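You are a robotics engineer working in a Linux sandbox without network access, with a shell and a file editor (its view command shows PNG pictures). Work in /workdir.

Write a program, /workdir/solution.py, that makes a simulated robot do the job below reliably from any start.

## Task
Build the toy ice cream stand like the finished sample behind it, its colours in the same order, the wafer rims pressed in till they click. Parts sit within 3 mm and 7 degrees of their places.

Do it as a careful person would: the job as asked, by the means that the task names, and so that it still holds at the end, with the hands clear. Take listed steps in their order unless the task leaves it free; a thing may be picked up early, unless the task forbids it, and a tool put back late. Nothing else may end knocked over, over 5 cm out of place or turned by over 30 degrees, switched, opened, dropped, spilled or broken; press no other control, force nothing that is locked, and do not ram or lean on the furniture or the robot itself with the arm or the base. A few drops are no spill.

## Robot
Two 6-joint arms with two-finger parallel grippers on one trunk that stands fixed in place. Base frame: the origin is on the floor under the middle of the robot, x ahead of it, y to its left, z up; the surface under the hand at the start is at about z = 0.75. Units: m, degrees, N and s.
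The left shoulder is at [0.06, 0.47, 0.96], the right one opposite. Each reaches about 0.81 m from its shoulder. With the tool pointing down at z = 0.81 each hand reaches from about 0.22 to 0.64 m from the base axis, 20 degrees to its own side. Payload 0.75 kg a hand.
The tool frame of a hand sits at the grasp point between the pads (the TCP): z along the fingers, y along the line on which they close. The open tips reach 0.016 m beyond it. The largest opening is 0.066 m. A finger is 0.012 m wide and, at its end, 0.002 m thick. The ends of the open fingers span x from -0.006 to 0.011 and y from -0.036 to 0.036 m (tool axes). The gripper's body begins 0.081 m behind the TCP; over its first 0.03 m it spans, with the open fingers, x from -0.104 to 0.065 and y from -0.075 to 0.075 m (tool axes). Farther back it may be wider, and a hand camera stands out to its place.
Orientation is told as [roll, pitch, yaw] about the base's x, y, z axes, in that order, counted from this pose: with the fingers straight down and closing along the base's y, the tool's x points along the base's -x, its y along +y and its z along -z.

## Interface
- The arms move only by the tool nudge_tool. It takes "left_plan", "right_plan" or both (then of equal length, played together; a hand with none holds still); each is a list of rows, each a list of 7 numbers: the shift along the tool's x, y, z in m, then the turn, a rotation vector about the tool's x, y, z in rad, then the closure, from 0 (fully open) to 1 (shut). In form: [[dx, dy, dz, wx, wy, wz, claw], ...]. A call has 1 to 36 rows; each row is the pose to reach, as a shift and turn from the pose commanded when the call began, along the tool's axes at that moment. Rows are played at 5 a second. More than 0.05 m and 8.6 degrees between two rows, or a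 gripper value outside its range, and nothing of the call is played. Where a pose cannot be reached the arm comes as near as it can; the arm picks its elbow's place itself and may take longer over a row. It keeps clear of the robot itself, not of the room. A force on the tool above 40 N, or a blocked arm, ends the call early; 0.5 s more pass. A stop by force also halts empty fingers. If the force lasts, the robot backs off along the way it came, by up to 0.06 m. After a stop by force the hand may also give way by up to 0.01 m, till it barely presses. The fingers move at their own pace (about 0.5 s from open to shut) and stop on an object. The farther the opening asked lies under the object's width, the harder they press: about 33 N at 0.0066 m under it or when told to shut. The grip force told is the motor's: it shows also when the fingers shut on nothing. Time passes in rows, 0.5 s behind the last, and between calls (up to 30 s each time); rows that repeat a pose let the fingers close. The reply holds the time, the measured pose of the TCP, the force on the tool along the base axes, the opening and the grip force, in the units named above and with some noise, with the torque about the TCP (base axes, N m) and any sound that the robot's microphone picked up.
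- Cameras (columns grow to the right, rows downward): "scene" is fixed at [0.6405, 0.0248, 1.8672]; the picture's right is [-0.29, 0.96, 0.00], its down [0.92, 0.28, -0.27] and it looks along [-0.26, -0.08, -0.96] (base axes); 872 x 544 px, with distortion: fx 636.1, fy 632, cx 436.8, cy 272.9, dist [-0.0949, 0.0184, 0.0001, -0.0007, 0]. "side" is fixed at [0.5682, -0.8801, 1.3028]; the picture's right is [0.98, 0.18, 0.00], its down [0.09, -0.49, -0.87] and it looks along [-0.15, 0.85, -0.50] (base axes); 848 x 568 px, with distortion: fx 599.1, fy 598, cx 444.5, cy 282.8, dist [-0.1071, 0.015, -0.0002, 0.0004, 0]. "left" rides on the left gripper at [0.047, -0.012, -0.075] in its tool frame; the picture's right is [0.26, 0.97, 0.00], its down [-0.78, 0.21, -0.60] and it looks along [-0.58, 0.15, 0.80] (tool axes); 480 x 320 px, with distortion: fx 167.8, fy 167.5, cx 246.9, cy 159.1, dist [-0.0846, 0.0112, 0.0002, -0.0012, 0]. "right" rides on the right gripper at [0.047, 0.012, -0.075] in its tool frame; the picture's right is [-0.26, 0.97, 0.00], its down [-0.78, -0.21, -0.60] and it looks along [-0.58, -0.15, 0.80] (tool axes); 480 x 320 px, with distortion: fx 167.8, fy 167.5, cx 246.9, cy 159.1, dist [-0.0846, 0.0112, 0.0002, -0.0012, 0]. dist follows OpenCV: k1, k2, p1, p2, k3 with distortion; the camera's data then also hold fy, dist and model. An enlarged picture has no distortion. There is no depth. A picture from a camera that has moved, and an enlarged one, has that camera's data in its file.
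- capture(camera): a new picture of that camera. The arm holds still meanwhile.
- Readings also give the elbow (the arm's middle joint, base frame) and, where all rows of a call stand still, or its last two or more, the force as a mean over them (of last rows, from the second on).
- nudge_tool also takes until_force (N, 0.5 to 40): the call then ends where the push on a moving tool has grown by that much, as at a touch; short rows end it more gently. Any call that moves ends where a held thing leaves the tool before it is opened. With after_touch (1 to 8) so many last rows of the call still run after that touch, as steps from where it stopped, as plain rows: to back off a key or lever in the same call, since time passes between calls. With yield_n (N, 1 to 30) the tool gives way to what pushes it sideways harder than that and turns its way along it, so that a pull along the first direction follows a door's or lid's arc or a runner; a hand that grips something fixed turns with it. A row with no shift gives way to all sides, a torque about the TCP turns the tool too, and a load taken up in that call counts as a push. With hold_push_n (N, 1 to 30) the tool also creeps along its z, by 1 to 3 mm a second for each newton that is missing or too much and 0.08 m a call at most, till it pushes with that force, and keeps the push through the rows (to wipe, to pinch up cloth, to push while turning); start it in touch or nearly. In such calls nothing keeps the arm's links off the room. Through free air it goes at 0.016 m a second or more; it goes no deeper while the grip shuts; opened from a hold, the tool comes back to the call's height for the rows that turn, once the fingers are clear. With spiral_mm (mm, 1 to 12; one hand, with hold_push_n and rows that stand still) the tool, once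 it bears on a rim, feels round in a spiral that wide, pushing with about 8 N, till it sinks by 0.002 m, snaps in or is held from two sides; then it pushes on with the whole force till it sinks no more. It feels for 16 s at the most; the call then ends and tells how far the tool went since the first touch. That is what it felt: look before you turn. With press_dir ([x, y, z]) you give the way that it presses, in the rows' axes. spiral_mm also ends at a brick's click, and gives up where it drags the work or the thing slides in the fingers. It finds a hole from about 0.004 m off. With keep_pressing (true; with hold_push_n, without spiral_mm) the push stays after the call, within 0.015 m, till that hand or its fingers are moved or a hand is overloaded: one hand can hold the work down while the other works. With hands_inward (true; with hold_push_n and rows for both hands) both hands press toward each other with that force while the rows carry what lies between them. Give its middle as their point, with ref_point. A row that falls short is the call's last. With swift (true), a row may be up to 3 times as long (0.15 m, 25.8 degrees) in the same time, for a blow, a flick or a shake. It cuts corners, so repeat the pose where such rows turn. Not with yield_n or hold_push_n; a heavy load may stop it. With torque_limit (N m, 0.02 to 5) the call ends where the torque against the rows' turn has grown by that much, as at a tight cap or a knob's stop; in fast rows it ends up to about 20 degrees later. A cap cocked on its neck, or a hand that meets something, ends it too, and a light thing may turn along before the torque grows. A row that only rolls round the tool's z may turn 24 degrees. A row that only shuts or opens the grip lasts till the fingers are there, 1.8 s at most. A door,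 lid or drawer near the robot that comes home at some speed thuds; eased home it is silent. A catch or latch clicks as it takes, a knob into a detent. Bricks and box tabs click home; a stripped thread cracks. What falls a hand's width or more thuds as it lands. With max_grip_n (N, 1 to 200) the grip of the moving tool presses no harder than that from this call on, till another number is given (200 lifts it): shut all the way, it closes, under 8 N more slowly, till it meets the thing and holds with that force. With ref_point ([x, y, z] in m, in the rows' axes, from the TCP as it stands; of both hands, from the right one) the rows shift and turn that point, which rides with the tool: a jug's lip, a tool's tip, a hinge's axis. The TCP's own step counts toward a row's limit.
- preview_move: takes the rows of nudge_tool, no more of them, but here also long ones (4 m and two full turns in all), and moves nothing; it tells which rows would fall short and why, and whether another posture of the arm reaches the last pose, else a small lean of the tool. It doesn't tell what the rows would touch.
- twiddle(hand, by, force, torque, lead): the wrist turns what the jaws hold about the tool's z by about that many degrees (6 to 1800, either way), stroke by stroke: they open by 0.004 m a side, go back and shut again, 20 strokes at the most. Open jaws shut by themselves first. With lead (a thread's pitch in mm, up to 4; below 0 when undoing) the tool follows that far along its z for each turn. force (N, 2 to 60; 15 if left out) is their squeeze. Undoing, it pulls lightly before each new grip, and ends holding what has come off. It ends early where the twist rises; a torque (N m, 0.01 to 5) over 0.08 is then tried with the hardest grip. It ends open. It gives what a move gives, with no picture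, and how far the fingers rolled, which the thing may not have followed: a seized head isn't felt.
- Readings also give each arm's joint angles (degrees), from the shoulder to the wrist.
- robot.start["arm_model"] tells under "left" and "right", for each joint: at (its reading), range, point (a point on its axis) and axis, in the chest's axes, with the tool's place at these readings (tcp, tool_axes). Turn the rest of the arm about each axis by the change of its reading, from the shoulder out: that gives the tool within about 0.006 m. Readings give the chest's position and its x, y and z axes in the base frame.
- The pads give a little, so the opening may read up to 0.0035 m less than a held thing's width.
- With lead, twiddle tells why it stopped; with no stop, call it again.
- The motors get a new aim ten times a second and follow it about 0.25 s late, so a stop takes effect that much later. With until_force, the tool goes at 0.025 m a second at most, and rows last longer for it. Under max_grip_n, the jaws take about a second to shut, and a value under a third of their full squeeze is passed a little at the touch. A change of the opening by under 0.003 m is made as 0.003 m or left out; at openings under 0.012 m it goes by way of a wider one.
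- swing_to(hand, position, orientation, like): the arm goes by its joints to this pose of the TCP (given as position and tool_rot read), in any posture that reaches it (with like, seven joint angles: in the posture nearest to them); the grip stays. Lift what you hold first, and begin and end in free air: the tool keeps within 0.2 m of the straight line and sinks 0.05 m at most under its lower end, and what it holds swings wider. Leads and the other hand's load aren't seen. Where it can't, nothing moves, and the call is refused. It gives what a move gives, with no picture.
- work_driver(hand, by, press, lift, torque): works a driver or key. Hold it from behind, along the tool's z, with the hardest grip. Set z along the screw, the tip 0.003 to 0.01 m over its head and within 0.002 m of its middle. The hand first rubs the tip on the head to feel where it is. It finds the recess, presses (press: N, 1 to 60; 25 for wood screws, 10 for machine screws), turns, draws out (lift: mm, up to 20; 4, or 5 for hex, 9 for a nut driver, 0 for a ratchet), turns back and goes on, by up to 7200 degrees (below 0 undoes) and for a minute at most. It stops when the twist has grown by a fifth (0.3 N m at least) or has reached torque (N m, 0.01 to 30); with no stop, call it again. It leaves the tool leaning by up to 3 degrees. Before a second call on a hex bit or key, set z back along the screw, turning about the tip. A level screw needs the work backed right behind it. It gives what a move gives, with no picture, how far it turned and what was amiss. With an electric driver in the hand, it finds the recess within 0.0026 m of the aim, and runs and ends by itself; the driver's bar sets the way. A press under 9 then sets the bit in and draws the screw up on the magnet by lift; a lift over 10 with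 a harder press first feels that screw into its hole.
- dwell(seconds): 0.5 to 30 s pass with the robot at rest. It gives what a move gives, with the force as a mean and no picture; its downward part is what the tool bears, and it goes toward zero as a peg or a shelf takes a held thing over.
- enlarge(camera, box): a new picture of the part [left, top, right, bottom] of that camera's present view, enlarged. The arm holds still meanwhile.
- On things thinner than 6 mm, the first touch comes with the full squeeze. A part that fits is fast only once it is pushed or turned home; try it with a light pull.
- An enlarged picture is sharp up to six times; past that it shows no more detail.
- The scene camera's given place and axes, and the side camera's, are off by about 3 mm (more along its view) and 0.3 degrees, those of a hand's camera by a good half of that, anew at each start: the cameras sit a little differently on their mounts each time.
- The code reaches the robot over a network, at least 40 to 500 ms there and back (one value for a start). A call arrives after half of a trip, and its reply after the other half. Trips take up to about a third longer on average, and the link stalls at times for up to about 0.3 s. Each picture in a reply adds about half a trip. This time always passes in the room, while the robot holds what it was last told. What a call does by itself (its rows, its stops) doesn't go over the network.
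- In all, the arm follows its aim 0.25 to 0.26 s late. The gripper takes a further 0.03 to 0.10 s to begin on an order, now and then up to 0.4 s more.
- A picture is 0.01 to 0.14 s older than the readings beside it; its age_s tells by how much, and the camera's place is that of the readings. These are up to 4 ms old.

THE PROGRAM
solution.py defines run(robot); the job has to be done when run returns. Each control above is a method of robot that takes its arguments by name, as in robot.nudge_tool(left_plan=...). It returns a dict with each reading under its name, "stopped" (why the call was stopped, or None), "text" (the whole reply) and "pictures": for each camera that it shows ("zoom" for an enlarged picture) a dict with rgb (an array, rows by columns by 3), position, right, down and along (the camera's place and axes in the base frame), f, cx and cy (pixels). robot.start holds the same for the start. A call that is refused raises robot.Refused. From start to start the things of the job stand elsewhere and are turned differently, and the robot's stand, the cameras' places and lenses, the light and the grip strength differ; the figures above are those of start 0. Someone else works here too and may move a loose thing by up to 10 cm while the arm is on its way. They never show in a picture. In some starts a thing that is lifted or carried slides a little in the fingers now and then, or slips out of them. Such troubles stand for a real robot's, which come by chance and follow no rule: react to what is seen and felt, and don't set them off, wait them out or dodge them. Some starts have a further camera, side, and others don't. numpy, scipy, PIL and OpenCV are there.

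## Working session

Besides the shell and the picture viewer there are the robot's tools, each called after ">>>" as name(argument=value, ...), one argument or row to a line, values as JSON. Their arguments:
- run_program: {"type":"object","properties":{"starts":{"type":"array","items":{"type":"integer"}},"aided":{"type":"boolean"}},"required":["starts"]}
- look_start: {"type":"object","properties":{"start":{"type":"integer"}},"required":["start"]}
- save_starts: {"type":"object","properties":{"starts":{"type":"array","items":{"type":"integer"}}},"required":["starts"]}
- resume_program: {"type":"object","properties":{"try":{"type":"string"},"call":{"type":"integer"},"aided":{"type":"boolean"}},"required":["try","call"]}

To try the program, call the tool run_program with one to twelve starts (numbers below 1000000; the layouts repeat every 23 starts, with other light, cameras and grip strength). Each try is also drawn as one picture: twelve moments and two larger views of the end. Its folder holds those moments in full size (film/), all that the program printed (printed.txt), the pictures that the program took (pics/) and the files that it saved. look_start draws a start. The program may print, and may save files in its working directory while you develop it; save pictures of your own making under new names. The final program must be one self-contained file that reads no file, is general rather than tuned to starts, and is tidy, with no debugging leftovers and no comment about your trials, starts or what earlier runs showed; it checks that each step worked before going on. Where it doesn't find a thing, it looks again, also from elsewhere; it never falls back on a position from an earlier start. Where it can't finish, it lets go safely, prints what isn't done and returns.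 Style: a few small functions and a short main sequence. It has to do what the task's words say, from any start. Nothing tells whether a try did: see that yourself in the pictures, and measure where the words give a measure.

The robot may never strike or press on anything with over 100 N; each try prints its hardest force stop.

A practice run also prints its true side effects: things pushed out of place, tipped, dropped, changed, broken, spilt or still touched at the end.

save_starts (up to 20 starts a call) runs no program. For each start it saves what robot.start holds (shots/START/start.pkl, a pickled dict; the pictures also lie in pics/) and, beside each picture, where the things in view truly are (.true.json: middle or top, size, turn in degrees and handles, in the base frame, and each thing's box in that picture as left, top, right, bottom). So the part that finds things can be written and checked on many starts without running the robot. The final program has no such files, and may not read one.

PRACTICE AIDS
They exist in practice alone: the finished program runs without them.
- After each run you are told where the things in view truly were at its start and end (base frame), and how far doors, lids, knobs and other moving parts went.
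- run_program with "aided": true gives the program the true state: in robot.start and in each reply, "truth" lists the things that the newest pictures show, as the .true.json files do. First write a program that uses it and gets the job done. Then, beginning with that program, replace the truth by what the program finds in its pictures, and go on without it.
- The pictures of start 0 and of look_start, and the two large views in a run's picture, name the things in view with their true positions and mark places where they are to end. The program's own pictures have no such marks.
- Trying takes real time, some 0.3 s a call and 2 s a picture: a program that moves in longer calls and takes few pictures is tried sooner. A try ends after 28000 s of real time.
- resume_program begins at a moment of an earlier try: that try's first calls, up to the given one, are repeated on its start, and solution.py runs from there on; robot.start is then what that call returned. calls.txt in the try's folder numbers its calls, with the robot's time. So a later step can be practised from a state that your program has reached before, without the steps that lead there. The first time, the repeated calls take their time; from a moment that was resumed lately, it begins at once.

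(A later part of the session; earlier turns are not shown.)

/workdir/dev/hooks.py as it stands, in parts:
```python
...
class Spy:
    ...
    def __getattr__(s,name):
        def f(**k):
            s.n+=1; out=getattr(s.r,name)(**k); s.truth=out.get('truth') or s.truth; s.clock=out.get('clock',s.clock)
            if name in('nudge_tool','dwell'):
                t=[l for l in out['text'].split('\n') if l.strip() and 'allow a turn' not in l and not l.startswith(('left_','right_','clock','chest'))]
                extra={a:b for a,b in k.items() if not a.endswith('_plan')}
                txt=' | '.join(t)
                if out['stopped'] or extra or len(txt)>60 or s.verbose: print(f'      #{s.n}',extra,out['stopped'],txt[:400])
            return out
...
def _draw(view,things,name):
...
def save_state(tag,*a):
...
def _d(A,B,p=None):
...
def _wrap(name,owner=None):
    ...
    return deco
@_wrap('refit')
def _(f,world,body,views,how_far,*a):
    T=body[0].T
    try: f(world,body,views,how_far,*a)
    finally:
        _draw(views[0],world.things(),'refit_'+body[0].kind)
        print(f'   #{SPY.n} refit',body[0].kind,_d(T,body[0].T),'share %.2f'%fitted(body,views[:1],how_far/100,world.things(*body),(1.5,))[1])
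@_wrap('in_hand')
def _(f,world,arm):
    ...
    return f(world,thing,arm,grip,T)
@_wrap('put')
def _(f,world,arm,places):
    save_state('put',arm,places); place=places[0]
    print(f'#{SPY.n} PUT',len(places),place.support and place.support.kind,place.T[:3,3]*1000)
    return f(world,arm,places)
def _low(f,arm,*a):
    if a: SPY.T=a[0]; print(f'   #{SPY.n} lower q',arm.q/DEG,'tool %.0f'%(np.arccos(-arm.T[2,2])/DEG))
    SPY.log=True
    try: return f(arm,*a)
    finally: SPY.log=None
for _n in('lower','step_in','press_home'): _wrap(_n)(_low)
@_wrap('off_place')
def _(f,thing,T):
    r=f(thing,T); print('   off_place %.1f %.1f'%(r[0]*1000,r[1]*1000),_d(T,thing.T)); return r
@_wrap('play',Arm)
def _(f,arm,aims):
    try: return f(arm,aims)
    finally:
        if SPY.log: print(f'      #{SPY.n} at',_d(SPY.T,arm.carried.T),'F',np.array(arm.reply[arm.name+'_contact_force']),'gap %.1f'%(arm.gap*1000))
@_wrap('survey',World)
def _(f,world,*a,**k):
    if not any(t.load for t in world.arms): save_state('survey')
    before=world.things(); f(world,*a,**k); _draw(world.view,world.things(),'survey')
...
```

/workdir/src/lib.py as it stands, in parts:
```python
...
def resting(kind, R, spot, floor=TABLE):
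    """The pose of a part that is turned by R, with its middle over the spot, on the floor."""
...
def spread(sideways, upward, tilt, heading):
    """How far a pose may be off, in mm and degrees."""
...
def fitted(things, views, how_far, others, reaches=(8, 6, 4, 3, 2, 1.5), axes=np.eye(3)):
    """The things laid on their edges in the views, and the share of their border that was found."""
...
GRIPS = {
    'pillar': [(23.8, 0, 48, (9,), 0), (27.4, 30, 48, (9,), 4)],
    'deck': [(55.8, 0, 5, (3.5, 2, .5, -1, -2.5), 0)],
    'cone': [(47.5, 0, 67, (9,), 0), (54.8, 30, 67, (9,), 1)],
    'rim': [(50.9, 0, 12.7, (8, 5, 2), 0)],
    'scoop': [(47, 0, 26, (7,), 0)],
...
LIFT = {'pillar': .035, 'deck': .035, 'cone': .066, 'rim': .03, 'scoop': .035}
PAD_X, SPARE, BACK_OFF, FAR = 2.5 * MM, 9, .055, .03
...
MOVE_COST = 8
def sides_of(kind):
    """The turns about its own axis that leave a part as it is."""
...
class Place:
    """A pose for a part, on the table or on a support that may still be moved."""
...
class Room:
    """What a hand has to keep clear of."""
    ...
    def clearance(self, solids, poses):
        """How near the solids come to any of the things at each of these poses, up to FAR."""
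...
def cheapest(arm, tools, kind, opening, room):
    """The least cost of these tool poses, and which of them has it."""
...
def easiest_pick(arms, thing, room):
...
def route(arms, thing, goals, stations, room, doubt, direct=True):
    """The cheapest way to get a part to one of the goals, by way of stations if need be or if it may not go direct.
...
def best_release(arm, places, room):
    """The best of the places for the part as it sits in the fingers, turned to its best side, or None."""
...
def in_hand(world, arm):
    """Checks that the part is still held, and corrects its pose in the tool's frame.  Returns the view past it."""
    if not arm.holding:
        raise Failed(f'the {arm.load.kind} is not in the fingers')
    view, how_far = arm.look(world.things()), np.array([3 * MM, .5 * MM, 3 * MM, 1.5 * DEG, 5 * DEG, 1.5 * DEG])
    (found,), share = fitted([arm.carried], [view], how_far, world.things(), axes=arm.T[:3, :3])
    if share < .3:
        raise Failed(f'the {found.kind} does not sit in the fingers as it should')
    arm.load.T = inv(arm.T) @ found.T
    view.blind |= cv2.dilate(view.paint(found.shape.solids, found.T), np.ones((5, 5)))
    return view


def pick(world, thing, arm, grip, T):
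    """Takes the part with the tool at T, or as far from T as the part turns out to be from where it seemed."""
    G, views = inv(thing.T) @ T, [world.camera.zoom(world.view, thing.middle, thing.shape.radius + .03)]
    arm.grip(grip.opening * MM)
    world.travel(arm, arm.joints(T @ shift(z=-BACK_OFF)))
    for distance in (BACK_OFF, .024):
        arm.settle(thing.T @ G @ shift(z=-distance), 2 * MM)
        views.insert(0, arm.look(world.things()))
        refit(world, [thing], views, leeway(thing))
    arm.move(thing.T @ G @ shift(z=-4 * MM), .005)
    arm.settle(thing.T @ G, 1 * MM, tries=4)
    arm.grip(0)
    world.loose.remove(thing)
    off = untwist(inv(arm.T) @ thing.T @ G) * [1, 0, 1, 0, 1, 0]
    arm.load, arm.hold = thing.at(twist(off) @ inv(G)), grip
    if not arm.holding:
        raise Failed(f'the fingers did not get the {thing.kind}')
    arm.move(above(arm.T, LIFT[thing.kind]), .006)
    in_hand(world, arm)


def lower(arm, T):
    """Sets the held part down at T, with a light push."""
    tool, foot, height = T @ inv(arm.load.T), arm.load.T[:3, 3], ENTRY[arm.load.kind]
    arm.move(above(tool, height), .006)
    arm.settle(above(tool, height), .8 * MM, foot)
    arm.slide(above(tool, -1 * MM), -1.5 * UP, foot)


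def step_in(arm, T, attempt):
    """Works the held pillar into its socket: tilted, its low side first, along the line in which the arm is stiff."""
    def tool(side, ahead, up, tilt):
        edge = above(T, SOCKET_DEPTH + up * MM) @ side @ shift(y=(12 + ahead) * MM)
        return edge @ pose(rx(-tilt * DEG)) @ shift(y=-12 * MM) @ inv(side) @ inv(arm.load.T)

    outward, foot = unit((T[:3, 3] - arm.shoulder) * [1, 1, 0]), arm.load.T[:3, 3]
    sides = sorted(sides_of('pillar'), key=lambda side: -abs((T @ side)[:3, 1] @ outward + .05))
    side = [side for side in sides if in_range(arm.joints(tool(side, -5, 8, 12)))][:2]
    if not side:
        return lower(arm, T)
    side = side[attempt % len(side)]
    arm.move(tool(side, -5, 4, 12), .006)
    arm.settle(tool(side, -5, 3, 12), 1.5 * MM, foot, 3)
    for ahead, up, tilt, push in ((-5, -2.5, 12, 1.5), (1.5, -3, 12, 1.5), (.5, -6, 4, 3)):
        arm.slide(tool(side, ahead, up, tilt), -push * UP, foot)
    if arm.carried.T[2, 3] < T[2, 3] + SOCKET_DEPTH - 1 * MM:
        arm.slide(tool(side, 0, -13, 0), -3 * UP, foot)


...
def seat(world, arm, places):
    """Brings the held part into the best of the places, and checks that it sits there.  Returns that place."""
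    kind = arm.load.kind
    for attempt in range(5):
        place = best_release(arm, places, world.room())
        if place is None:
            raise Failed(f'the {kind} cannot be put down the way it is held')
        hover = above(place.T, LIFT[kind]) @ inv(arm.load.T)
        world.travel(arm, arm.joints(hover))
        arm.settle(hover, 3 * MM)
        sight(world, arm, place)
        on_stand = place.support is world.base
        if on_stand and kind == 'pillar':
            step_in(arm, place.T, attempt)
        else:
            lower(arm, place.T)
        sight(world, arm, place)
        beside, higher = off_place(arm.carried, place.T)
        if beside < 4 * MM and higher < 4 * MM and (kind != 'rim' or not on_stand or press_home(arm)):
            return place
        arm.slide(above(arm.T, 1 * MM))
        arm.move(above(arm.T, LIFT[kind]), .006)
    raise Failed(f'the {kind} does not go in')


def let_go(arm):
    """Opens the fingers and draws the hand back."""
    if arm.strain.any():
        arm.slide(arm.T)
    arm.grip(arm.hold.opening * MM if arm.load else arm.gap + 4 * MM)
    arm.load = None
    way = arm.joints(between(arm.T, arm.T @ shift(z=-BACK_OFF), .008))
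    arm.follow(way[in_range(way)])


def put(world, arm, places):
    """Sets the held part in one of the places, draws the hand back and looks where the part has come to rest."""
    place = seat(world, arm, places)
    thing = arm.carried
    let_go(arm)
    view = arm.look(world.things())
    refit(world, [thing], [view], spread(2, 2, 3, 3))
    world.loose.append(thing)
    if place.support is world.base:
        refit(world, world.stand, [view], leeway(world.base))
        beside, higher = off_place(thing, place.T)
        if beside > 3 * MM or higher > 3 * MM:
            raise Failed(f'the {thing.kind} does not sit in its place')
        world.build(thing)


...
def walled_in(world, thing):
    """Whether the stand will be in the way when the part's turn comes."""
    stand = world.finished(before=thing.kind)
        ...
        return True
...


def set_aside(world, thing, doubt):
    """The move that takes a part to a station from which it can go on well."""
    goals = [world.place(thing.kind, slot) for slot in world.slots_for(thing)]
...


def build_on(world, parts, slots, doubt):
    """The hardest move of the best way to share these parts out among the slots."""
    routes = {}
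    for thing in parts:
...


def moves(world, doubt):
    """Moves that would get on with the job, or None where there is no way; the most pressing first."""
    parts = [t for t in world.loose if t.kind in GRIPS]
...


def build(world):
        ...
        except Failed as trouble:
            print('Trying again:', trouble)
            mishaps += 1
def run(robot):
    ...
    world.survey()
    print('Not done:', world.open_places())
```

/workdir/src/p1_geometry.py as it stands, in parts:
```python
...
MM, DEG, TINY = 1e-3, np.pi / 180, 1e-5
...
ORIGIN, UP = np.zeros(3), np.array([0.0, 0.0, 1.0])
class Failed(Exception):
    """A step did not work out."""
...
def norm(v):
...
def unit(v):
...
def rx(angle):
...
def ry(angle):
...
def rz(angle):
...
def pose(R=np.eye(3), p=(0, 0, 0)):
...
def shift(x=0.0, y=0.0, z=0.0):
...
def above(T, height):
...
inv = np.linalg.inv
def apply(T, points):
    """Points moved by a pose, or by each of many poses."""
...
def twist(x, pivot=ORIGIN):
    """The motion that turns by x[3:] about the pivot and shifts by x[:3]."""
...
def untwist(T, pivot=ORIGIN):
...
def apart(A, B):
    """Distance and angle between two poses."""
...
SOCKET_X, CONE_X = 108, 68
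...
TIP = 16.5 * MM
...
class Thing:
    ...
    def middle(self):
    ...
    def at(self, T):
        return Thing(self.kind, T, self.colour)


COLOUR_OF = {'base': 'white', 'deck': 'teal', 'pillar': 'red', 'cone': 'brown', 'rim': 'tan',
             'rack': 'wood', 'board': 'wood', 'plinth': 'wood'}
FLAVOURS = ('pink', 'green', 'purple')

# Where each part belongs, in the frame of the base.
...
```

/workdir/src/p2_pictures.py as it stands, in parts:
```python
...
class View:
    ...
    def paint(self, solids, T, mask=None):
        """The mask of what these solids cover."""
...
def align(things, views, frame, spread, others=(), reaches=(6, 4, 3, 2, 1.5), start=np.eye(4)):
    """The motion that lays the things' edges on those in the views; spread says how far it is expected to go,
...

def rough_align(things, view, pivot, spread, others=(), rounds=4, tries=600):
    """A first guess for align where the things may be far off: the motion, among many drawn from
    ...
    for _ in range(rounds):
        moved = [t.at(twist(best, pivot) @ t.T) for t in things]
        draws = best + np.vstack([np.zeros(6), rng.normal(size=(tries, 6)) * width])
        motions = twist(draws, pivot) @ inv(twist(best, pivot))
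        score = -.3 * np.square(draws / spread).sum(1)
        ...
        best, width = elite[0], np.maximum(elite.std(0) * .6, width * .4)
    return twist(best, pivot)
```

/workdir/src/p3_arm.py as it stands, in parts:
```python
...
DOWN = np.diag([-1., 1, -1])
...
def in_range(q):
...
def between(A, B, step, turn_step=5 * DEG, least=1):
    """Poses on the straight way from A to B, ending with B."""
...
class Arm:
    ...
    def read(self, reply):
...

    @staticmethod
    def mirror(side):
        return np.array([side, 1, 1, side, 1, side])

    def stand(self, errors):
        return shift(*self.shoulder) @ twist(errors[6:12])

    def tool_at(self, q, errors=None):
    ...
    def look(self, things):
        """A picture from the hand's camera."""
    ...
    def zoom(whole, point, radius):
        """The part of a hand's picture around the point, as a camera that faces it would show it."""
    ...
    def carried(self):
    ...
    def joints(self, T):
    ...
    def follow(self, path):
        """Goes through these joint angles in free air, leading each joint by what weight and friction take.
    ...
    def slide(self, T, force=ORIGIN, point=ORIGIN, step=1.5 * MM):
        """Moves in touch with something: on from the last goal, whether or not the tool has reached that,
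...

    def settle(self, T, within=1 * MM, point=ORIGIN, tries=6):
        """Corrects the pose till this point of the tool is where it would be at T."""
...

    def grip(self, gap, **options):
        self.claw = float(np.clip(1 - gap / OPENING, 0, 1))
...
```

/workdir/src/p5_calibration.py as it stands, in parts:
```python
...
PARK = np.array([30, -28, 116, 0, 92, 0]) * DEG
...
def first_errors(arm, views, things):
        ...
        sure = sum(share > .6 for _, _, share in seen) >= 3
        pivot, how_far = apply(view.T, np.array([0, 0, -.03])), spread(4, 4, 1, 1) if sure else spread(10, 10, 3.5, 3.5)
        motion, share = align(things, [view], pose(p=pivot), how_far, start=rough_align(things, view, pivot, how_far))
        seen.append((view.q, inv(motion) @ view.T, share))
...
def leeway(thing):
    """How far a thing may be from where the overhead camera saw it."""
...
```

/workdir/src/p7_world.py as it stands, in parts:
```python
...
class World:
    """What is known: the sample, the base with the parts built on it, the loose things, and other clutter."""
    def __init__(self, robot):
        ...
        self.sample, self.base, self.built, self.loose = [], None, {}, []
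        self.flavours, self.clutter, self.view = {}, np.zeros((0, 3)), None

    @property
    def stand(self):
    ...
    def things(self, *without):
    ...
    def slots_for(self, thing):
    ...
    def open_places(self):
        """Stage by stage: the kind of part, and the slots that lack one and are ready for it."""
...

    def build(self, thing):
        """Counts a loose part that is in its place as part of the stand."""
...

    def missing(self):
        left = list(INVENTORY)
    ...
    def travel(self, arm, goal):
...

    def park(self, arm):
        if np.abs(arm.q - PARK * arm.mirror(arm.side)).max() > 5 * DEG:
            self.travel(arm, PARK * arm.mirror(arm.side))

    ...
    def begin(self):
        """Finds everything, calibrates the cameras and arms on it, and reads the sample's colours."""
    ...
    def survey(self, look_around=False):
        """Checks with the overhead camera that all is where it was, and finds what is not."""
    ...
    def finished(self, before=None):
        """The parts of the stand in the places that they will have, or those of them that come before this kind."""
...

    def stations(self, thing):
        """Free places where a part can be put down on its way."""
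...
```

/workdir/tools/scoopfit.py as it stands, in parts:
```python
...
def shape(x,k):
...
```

View /workdir/v/a.png

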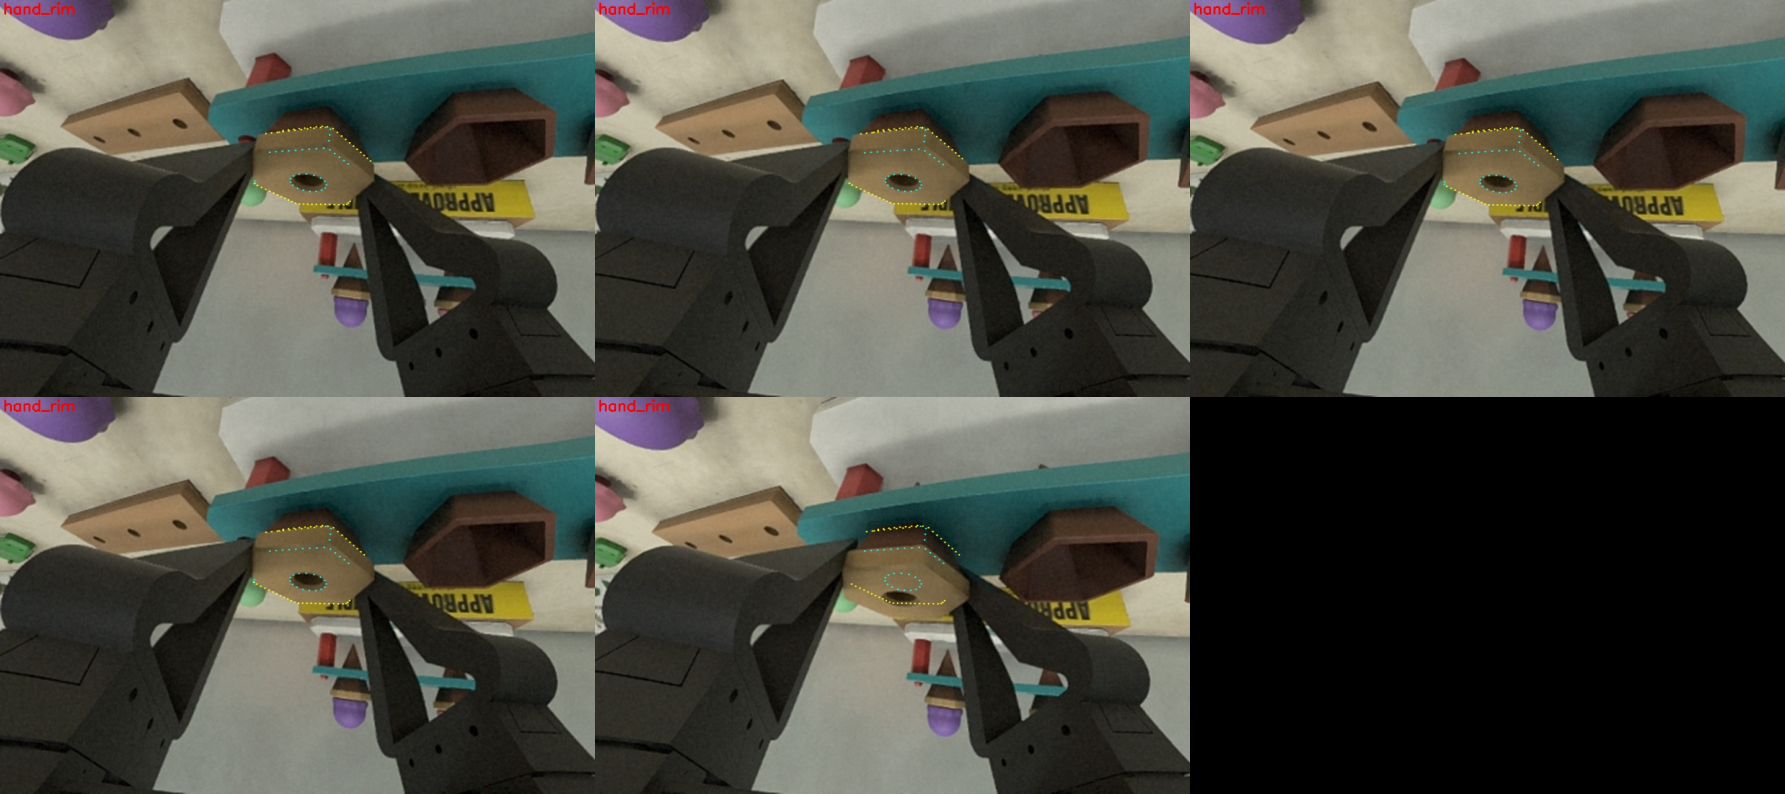

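```bash
cd /workdir && cat > src/p8_job.py <<'E'


# ---------------------------------------------------------------- picking and placing

ENTRY = {'pillar': 16 * MM, 'deck': 16 * MM, 'cone': 20 * MM, 'rim': 14 * MM, 'scoop': 18 * MM}
SOCKET_DEPTH, RIM_TOP, PRESS_GAP = 12 * MM, 17 * MM, 30


def refit(world, guide, views, how_far, riders=()):
    """Corrects the pose of things that stand together from these views, if the first of them shows them."""
    found, _ = fitted(guide, views, how_far, world.things(*guide))
    if fitted(found, views[:1], how_far / 100, world.things(*guide), (1.5,))[1] < .35:
        return False
    motion = found[0].T @ inv(guide[0].T)
    for thing in {*guide, *riders}:
        thing.T = motion @ thing.T
    return True


def refit_support(world, support, view):
    if support is not world.base:
        return refit(world, [support], [view], leeway(support))
    top = [thing for thing in world.stand if thing.kind not in ('base', 'pillar')]
    return refit(world, top or world.stand, [view], leeway(world.base), world.stand)


def in_hand(world, arm):
    """Checks that the part is still held, and corrects its pose in the tool's frame.  Returns the view past it."""
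    if not arm.holding:
        raise Failed(f'the {arm.load.kind} is not in the fingers')
    view, how_far = arm.look(world.things()), np.array([3 * MM, .5 * MM, 3 * MM, 1.5 * DEG, 5 * DEG, 1.5 * DEG])
    (found,), share = fitted([arm.carried], [view], how_far, world.things(), axes=arm.T[:3, :3])
    if share < .6:
        slid = rough_align([arm.carried], view, pose(arm.T[:3, :3], arm.carried.middle), how_far * 2.5, world.things())
        again = fitted([found.at(slid @ arm.carried.T)], [view], how_far, world.things(), axes=arm.T[:3, :3])
        (found,), share = again if again[1] > share + .1 else ([found], share)
    if share < .3:
        raise Failed(f'the {found.kind} does not sit in the fingers as it should')
    arm.load.T = inv(arm.T) @ found.T
    view.blind |= cv2.dilate(view.paint(found.shape.solids, found.T), np.ones((5, 5)))
    return view


def pick(world, thing, arm, grip, T):
    """Takes the part with the tool at T, or as far from T as the part turns out to be from where it seemed."""
    G, views = inv(thing.T) @ T, [world.camera.zoom(world.view, thing.middle, thing.shape.radius + .03)]
    arm.grip(grip.opening * MM)
    world.travel(arm, arm.joints(T @ shift(z=-BACK_OFF)))
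    for distance in (BACK_OFF, .024):
        arm.settle(thing.T @ G @ shift(z=-distance), 3 * MM)
        views.insert(0, arm.look(world.things()))
        if not refit(world, [thing], views, leeway(thing)):
            world.loose.remove(thing)
            raise Failed(f'the {thing.kind} is not where it was')
    arm.move(thing.T @ G @ shift(z=-3 * MM), .005)
    arm.settle(thing.T @ G, 1.5 * MM, tries=5)
    arm.grip(0)
    world.loose.remove(thing)
    off = untwist(inv(arm.T) @ thing.T @ G) * [1, 0, 1, 0, 1, 0]
    arm.load, arm.hold = thing.at(twist(off) @ inv(G)), grip
    if not arm.holding:
        raise Failed(f'the fingers did not get the {thing.kind}')
    arm.move(above(arm.T, LIFT[thing.kind]), .006)
    in_hand(world, arm)


def bring(world, arm, places):
    """Carries the held part to above the best of the places.  Returns that place, or None if it reaches none."""
    place = best_release(arm, places, world.room())
    if place:
        hover = above(place.T, LIFT[arm.load.kind]) @ inv(arm.load.T)
        world.travel(arm, arm.joints(hover))
        arm.settle(hover, 3 * MM)
    return place


def lower(arm, T):
    """Sets the held part down at T, with a light push."""
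    tool, foot = T @ inv(arm.load.T), arm.load.T[:3, 3]
    arm.line_up(above(tool, ENTRY[arm.load.kind]), foot)
    arm.slide(above(tool, -1 * MM), -1.5 * UP, foot)


def step_in(arm, T, attempt):
    """Works the held pillar into its socket: tilted, its low side first, along the line in which the arm is stiff."""
    def tool(side, ahead, up, tilt):
        edge = above(T, SOCKET_DEPTH + up * MM) @ side @ shift(y=(12 + ahead) * MM)
        return edge @ pose(rx(-tilt * DEG)) @ shift(y=-12 * MM) @ inv(side) @ inv(arm.load.T)

    outward, foot = unit((T[:3, 3] - arm.shoulder) * [1, 1, 0]), arm.load.T[:3, 3]
    sides = sorted(sides_of('pillar'), key=lambda side: -abs((T @ side)[:3, 1] @ outward + .05))
    sides = [side for side in sides if in_range(arm.joints(tool(side, -5, 8, 12)))][:2]
    if not sides:
        return lower(arm, T)
    side = sides[attempt % len(sides)]
    arm.line_up(tool(side, -5, 4, 12), foot)
    for ahead, up, tilt, push in ((-5, -2.5, 12, 1.5), (1.5, -3, 12, 1.5), (.5, -6, 4, 3)):
        arm.slide(tool(side, ahead, up, tilt), -push * UP, foot)
    if arm.carried.T[2, 3] < T[2, 3] + SOCKET_DEPTH - 1 * MM:
        arm.slide(tool(side, 0, -13, 0), -3 * UP, foot)


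def seat(world, arm, place):
    """Brings the held part into the place and checks that it sits there."""
    kind, support = arm.load.kind, place.support
    for attempt in range(6):
        turned = bring(world, arm, [place])
        if not turned:
            raise Failed(f'the {kind} cannot be put in its place the way it is held')
        before = arm.load.T
        view = in_hand(world, arm)
        if support and not refit_support(world, support, view):
            raise Failed(f'the {support.kind} is not where it was')
        if apart(before, arm.load.T)[1] > 8 * DEG:
            continue
        if support is world.base and kind == 'pillar':
            step_in(arm, turned.T, attempt)
        else:
            lower(arm, turned.T)
        view = in_hand(world, arm)
        if support:
            refit_support(world, support, view)
        if arm.carried.sits_at(turned.T, 5 * MM if support else .02, 4.5 * MM if support else .01):
            return
        arm.slide(above(arm.T, 1 * MM))
        arm.move(above(arm.T, LIFT[kind]), .006)
    raise Failed(f'the {kind} does not go in')


def let_go(arm):
    """Opens the fingers and draws the hand back."""
    if arm.strain.any():
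        arm.slide(arm.T)
    if arm.load:
        arm.grip(arm.hold.opening * MM)
    arm.load = None
    way = arm.joints(between(arm.T, arm.T @ shift(z=-BACK_OFF), .008))
    arm.follow(way[in_range(way)])


def put(world, arm, place):
    """Sets the held part in the place, draws the hand back and looks where the part has come to rest."""
    seat(world, arm, place)
    thing = arm.carried
    let_go(arm)
    world.loose.append(thing)
    view = arm.look(world.things())
    seen = refit(world, [thing], [view], spread(2, 2, 3, 3))
    if place.support is world.base:
        refit_support(world, world.base, view)
        if not (seen and world.take_on(thing)):
            raise Failed(f'the {thing.kind} does not sit in its place')


def press_home(world, slot):
    """Presses a rim into its cone with the fingertips till it clicks."""
    top, room, options = above(world.place('rim', slot).T, RIM_TOP), world.room(world.built['rim', slot]), []
    for arm, lean in itertools.product(world.arms, np.arange(-50, 51, 10) * DEG):
        tip = np.array([PAD_X - np.sign(lean) * 8 * MM, 0, TIP])
        tools = top @ sides_of('scoop') @ pose(ry(lean) @ DOWN) @ shift(*-tip)
        cost, best = cheapest(arm, tools, 'rim', PRESS_GAP, room)
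        options += [(cost + norm(arm.T[:3, 3] - top[:3, 3]) * 3, arm, inv(top) @ tools[best], tip)] if cost < np.inf else []
    if not options:
        raise Failed('no hand reaches the rim to press it')
    _, arm, G, tip = min(options, key=lambda option: option[0])
    for other in world.arms:
        if other is not arm:
            world.park(other)
    arm.grip(PRESS_GAP * MM)
    world.travel(arm, arm.joints(above(top, LIFT['rim']) @ G))
    if not refit_support(world, world.base, arm.look(world.things())):
        raise Failed('the stand is not where it was')
    T, heard = above(world.place('rim', slot).T, RIM_TOP) @ G, ''
    arm.line_up(above(T, 7 * MM), tip)
    for force in (3, 10, 15, 20, 25, 30, 0):
        if not heard or not force:
            arm.slide(T, -force * UP, tip)
            heard += ''.join(word for word in ('snap', 'click') if word in str(arm.reply.get('heard')))
    arm.move(above(T, LIFT['rim']), .006)
    world.presses[slot] += 1
    if not heard:
        raise Failed('the rim did not click')
    world.clicked.add(slot)


def free_hand(world, arm):
    """After a mishap: sets down on the table what the hand still holds, and draws the hand back."""
    if arm.holding:
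        arm.slide(above(arm.T, 1 * MM))
        thing = arm.carried
        for turns in (None, rz(np.arange(0, 360, 60) * DEG) @ thing.T[:3, :3]):
            place = bring(world, arm, world.free_spots(thing, turns))
            if place:
                lower(arm, place.T)
                break
    if arm.load or not world.parked(arm):
        let_go(arm)


# ---------------------------------------------------------------- the job

def lies_over(thing, other):
    """Whether the other would meet the thing if it were lifted."""
    lifted = above(other.T, np.array([.006, .02, .035]))
    return thing.middle[2] > other.middle[2] and Room([thing]).clearance(other.shape.solids, lifted).min() < -2 * MM


def walled_in(world, thing):
    """Whether the stand will be in the way when the part's turn comes."""
    stand = world.finished(before=thing.kind)
    if Room(stand).clearance(thing.shape.solids, above(thing.T, np.array([0, .02, .035]))).min() < 6 * MM:
        return True
    room = Room(world.sample + [world.base] + stand)
    return norm(thing.middle - world.base.middle) < .25 and easiest_pick(world.arms, thing, room) > 14


def set_aside(world, thing, doubt):
    """The move that takes a part to a station from which it can go on well."""
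    goals = [world.place(thing.kind, slot) for slot in world.slots_for(thing)]
    return route(world.arms, thing, goals, world.stations(thing), world.room(thing), doubt, direct=False)[1]


def build_on(world, parts, slots, doubt):
    """The hardest move of the best way to share these parts out among the slots."""
    routes = {}
    for thing in parts:
        for slot in set(slots) & set(world.slots_for(thing)):
            plan = functools.partial(route, world.arms, thing, [world.place(thing.kind, slot)], room=world.room(thing), doubt=doubt)
            routes[thing, slot] = plan([])
            if routes[thing, slot][0] > 2.5 * MOVE_COST:
                routes[thing, slot] = plan(world.stations(thing))
    costs = np.array([[min(routes.get((thing, slot), [np.inf])[0], 999) for slot in slots] for thing in parts])
    chosen = [routes[parts[i], slots[j]] for i, j in zip(*linear_sum_assignment(costs)) if costs[i, j] < 999]
    return max(chosen, key=lambda r: r[0], default=(0, None))[1]


def moves(world, doubt):
    """Moves that would get on with the job, or None where there is no way; the most pressing first."""
    parts = [t for t in world.loose if t.kind in GRIPS]
    for kind, slots in world.open_places():
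        due = [t for t in parts if t.kind == kind]
        for thing in parts:
            if thing not in due and (any(lies_over(thing, t) for t in due) or walled_in(world, thing)):
                yield set_aside(world, thing, doubt)
        free = [t for t in due if not any(lies_over(other, t) for other in parts)]
        if free:
            yield build_on(world, free, slots, doubt)
            for thing in parts:
                if thing not in due and any(Room([t]).clearance(thing.shape.solids, thing.T[None]) < FAR for t in free):
                    yield set_aside(world, thing, doubt)


def build(world):
    mishaps, stuck = 0, False
    for _ in range(50):
        try:
            for arm in world.arms:
                free_hand(world, arm)
            world.survey(look_around=stuck)
            if not world.open_places() or mishaps > 12:
                break
            if not world.to_press():
                move = next(filter(None, moves(world, mishaps)), None)
                if stuck and not move:
                    break
                stuck = not move
                if move:
                    thing, arm, grip, T, place = move
                    pick(world, thing, arm, grip, T)
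                    put(world, arm, place)
            for slot in world.to_press():
                press_home(world, slot)
            for arm in world.arms:
                world.park(arm)
        except Failed as trouble:
            print('Trying again:', trouble)
            mishaps += 1


def run(robot):
    world = World(robot)
    world.begin()
    build(world)
    print('Not done:', world.open_places())
E
python - <<'E'
p='/workdir/src/p1_geometry.py'; s=open(p).read()
s=s.replace('''        return Thing(self.kind, T, self.colour)
''','''        return Thing(self.kind, T, self.colour)

    def sits_at(self, T, beside, higher):
        """Whether its middle is no farther beside where it would be at T, and no corner farther above or below."""
        off = apply(self.T, self.shape.corners) - apply(T, self.shape.corners)
        return norm((self.middle - apply(T, self.shape.middle))[:2]) < beside and np.abs(off[:, 2]).max() < higher
''')
open(p,'w').write(s)

p='/workdir/src/p2_pictures.py'; s=open(p).read()
s=s.replace("def rough_align(things, view, pivot, spread,","def rough_align(things, view, frame, spread,")
s=s.replace("moved = [t.at(twist(best, pivot) @ t.T) for t in things]","moved = [t.at(frame @ twist(best) @ inv(frame) @ t.T) for t in things]")
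s=s.replace("motions = twist(draws, pivot) @ inv(twist(best, pivot))","motions = frame @ twist(draws) @ inv(frame @ twist(best))")
s=s.replace("    return twist(best, pivot)","    return frame @ twist(best) @ inv(frame)")
open(p,'w').write(s)

p='/workdir/src/p5_calibration.py'; s=open(p).read()
s=s.replace("pivot, how_far = apply(view.T, np.array([0, 0, -.03])),","frame, how_far = pose(p=apply(view.T, -.03 * UP)),")
s=s.replace("align(things, [view], pose(p=pivot), how_far, start=rough_align(things, view, pivot, how_far))","align(things, [view], frame, how_far, start=rough_align(things, view, frame, how_far))")
open(p,'w').write(s)

p='/workdir/src/p3_arm.py'; s=open(p).read()
old=s[s.index("    def settle("):s.index("    def grip(")]
s=s.replace(old,'''    def settle(self, T, within, tries=3):
        """Corrects the pose till the tool is this near to T."""
        for _ in range(tries):
            distance, angle = apart(T, self.T)
            if distance > within or angle > 1 * DEG:
                self.move(T)

    def line_up(self, T, point):
        """Brings this point of the tool over where it would be at T, ready for a move straight down."""
        self.move(T, .006)
        for _ in range(4):
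            off = apply(self.T, point) - apply(T, point)
            if norm(off[:2]) > 1 * MM or off[2] < -2.5 * MM or apart(T, self.T)[1] > .7 * DEG:
                self.move(above(T, max(off[2], 0)))
        self.slack *= 0

''')
open(p,'w').write(s)

p='/workdir/src/p7_world.py'; s=open(p).read()
s=s.replace("        self.flavours, self.clutter, self.view = {}, np.zeros((0, 3)), None\n","        self.flavours, self.clutter, self.view = {}, np.zeros((0, 3)), None\n        self.clicked, self.presses = set(), {-1: 0, 0: 0, 1: 0}\n")
old=s[s.index("    def build("):s.index("    def missing(")]
s=s.replace(old,'''    def to_press(self):
        return [slot for kind, slot in self.built if kind == 'rim' and slot not in self.clicked and self.presses[slot] < 3]

    def take_on(self, thing):
        """Counts a loose part as part of the stand if it sits in a place that is meant for it."""
        for slot in self.slots_for(thing):
            T = self.place(thing.kind, slot).T
            if thing.sits_at(T, 3 * MM, 4.5 * MM if thing.kind == 'rim' else 3 * MM):
                self.loose.remove(thing)
                self.built[thing.kind, slot] = thing.at(T if thing.kind != 'scoop' else thing.T)
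        return thing not in self.loose

''')
s=s.replace('''    def park(self, arm):
        if np.abs(arm.q - PARK * arm.mirror(arm.side)).max() > 5 * DEG:
''','''    @staticmethod
    def parked(arm):
        return np.abs(arm.q - PARK * arm.mirror(arm.side)).max() < 5 * DEG

    def park(self, arm):
        if not self.parked(arm):
''')
old=s[s.index("    def stations("):]
s=s.replace(old,'''    def free_spots(self, thing, turns=None):
        """Places on the table where the part can be put down, turned in one of these ways."""
        if turns is None:
            turns = {'cone': rz(np.arange(0, 360, 60) * DEG) @ rx(71.7 * DEG),
                     'deck': rz(np.array([60, 90, 120]) * DEG)}.get(thing.kind, rz([0, 30 * DEG]))
        spots = np.stack(np.meshgrid(np.arange(.29, .63, .04), self.sample[0].T[1, 3] + np.arange(-.4, .41, .05)), -1).reshape(-1, 2)
        poses = np.array([resting(thing.kind, R, spot) for spot in spots for R in turns])
        poses = poses[self.room(thing, extra=self.finished()).clearance(thing.shape.solids, poses) > .024]
        return [Place(None, T) for T in np.random.default_rng(0).permutation(poses)[:60]]

    def stations(self, thing):
        """Free places where a part can be put down on its way: in its holder or on the table."""
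        kind, height = {'cone': ('rack', 14 * MM), 'scoop': ('board', 5 * MM)}.get(thing.kind, ('', 0))
        places = [Place(t, t.T @ shift(x * MM, 0, height)) for t in self.loose if t.kind == kind for x in (-CONE_X, 0, CONE_X)]
        return [p for p in places if all(norm(t.middle - thing.at(p.T).middle) > .05 for t in self.things(p.support))] + self.free_spots(thing)
''')
open(p,'w').write(s)

p='/workdir/dev/hooks.py'; s=open(p).read()
old=s[s.index("@_wrap('refit')"):s.index("@_wrap('in_hand')")]
s=s.replace(old,'''@_wrap('refit')
def _(f,world,body,views,how_far,*a):
    T=body[0].T; ok=f(world,body,views,how_far,*a)
    _draw(views[0],world.things(),'refit_'+body[0].kind)
    print(f'   #{SPY.n} refit',body[0].kind,_d(T,body[0].T),'share %.2f'%fitted(body,views[:1],how_far/100,world.things(*body),(1.5,))[1],'' if ok else 'BAD')
    return ok
''')
old=s[s.index("@_wrap('put')"):s.index("@_wrap('play',Arm)")]
s=s.replace(old,'''@_wrap('put')
def _(f,world,arm,place):
    save_state('put',arm,place)
    print(f'#{SPY.n} PUT',place.support and place.support.kind,place.T[:3,3]*1000)
    return f(world,arm,place)
def _low(f,arm,*a):
    SPY.T=a[0]; print(f'   #{SPY.n} lower q',arm.q/DEG,'tool %.0f'%(np.arccos(-arm.T[2,2])/DEG))
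    SPY.log=True
    try: return f(arm,*a)
    finally: SPY.log=None
for _n in('lower','step_in'): _wrap(_n)(_low)
@_wrap('press_home')
def _(f,world,slot):
    save_state('press',slot); print(f'#{SPY.n} PRESS',slot); SPY.log='press'; SPY.T=world.place('rim',slot).T
    try: return f(world,slot)
    finally: SPY.log=None
@_wrap('sits_at',Thing)
def _(f,thing,T,*a):
    r=f(thing,T,*a)
    if apart(T,thing.T)[0]<.04: print('   sits_at',r,_d(T,thing.T,thing.middle))
    return r
''')
old=s[s.index("        if SPY.log: print"):s.index("@_wrap('survey',World)")]
s=s.replace(old,'''        if SPY.log=='press': print(f'      #{SPY.n} tip',(apply(arm.T,np.array([PAD_X,0,TIP]))-SPY.T[:3,3])*1000,'tool %.0f'%(np.arccos(-arm.T[2,2])/DEG),'F',np.array(arm.reply[arm.name+'_contact_force']))
        elif SPY.log: print(f'      #{SPY.n} at',_d(SPY.T,arm.carried.T),'F',np.array(arm.reply[arm.name+'_contact_force']))
''')
s=s.replace("if out['stopped'] or extra or len(txt)>60 or s.verbose: print(f'      #{s.n}',extra,out['stopped'],txt[:400])","if out['stopped'] or txt or s.verbose: print(f'      #{s.n}',extra,out['stopped'],txt[:400])")
open(p,'w').write(s)
E
python tools/build.py x dev/hooks.py
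```

```text
(no output)
```

>>> run_program(
  starts=[6,0],
  aided=true,
)

```text
start 6: the program ran to its end; ended at 473 s after 278 calls; force stops 0; side effects: none; picture: runs/022_start6/film.png
truly, at the start (base frame, m): stand base middle [0.507, 0.05, 0.758], turned -90.0 degrees; cone deck middle [0.304, 0.064, 0.755], turned -79.0 degrees; stand pillar middle [0.356, -0.11, 0.79], turned 100.0 degrees; stand pillar middle [0.289, -0.109, 0.79], turned 167.0 degrees; wafer cone middle [0.423, 0.188, 0.762], turned -65.0 degrees; ice cream scoop middle [0.448, -0.339, 0.776], turned 96.0 degrees; wafer cone middle [0.629, 0.134, 0.762], turned 75.0 degrees; ice cream scoop middle [0.671, -0.165, 0.776], turned 54.0 degrees; wafer cone middle [0.432, 0.07, 0.762], turned -171.0 degrees; ice cream scoop middle [0.425, -0.153, 0.776], turned 109.0 degrees; wafer rim middle [0.329, 0.389, 0.758], turned -104.0 degrees; wafer rim middle [0.332, 0.286, 0.758], turned -88.0 degrees; wafer rim middle [0.427, 0.265, 0.758], turned -70.0 degrees; wooden cone stand middle [0.537, 0.35, 0.783], turned -90.0 degrees; peg board middle [0.537, -0.25, 0.759], turned -90.0 degrees
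truly, at the end (base frame, m): stand base middle [0.506, 0.049, 0.758], turned -90.0 degrees; cone deck middle [0.507, 0.049, 0.823], turned -90.0 degrees; stand pillar middle [0.506, -0.059, 0.794], turned 149.0 degrees; stand pillar middle [0.507, 0.157, 0.794], turned -150.0 degrees; wafer cone middle [0.423, 0.188, 0.762], turned -65.0 degrees; ice cream scoop middle [0.448, -0.339, 0.776], turned 96.0 degrees; wafer cone middle [0.431, 0.489, 0.762], turned 40.0 degrees; ice cream scoop middle [0.671, -0.165, 0.776], turned 54.0 degrees; wafer cone middle [0.367, 0.046, 0.762], turned -87.0 degrees; ice cream scoop middle [0.425, -0.153, 0.776], turned 109.0 degrees; wafer rim middle [0.329, 0.389, 0.758], turned -104.0 degrees; wafer rim middle [0.332, 0.286, 0.758], turned -88.0 degrees; wafer rim middle [0.427, 0.265, 0.758], turned -70.0 degrees; crocodile tail middle [0.324, -0.6, 0.77], turned -94.0 degrees; crocodile back middle [0.427, -0.59, 0.768], turned -88.0 degrees; wheel axle middle [0.307, -0.79, 0.772], turned -86.0 degrees
Trying again: the cone is not in the fingers
Trying again: the base is not where it was
Trying again: the base is not where it was
Not done: [('deck', [0])]
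END calls 278 clock 473.2 cpu 54

start 0: the program ran to its end; ended at 361 s after 204 calls; force stops 0; side effects: none; picture: runs/022_start0/film.png
truly, at the start (base frame, m): stand base middle [0.456, 0.017, 0.758], turned -91.0 degrees; cone deck middle [0.304, 0.002, 0.755], turned -100.0 degrees; stand pillar middle [0.29, -0.254, 0.79], turned -143.0 degrees; stand pillar middle [0.566, -0.04, 0.79], turned 23.0 degrees; wafer cone middle [0.455, 0.173, 0.762], turned -136.0 degrees; ice cream scoop middle [0.624, -0.232, 0.776], turned 83.0 degrees; wafer cone middle [0.317, 0.335, 0.762], turned -141.0 degrees; ice cream scoop middle [0.385, -0.234, 0.776], turned 8.0 degrees; wafer cone middle [0.417, 0.389, 0.762], turned -21.0 degrees; ice cream scoop middle [0.598, -0.411, 0.776], turned -85.0 degrees; wafer rim middle [0.376, 0.404, 0.758], turned -98.0 degrees; wafer rim middle [0.381, 0.318, 0.758], turned -85.0 degrees; wafer rim middle [0.348, 0.232, 0.758], turned -69.0 degrees; wooden cone stand middle [0.491, 0.316, 0.783], turned -91.0 degrees; peg board middle [0.487, -0.3, 0.759], turned -90.0 degrees
truly, at the end (base frame, m): stand base middle [0.456, 0.016, 0.758], turned -91.0 degrees; cone deck middle [0.456, 0.016, 0.823], turned -91.0 degrees; stand pillar middle [0.453, -0.092, 0.794], turned -151.0 degrees; stand pillar middle [0.458, 0.123, 0.794], turned 88.0 degrees; wafer cone middle [0.455, 0.173, 0.762], turned -136.0 degrees; ice cream scoop middle [0.624, -0.232, 0.776], turned 83.0 degrees; wafer cone middle [0.317, 0.335, 0.762], turned -141.0 degrees; ice cream scoop middle [0.385, -0.234, 0.776], turned 8.0 degrees; wafer cone middle [0.417, 0.389, 0.762], turned -21.0 degrees; ice cream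 scoop middle [0.598, -0.411, 0.776], turned -85.0 degrees; wafer rim middle [0.376, 0.404, 0.758], turned -98.0 degrees; wafer rim middle [0.381, 0.318, 0.758], turned -85.0 degrees; wafer rim middle [0.348, 0.232, 0.758], turned -69.0 degrees; crocodile tail middle [0.274, -0.65, 0.77], turned -94.0 degrees; crocodile back middle [0.377, -0.64, 0.768], turned -88.0 degrees; end cap middle [0.408, 0.735, 0.76], turned -90.0 degrees
Trying again: the deck is not where it was
Trying again: the base is not where it was
Not done: [('deck', [0])]
END calls 204 clock 360.6 cpu 41
```

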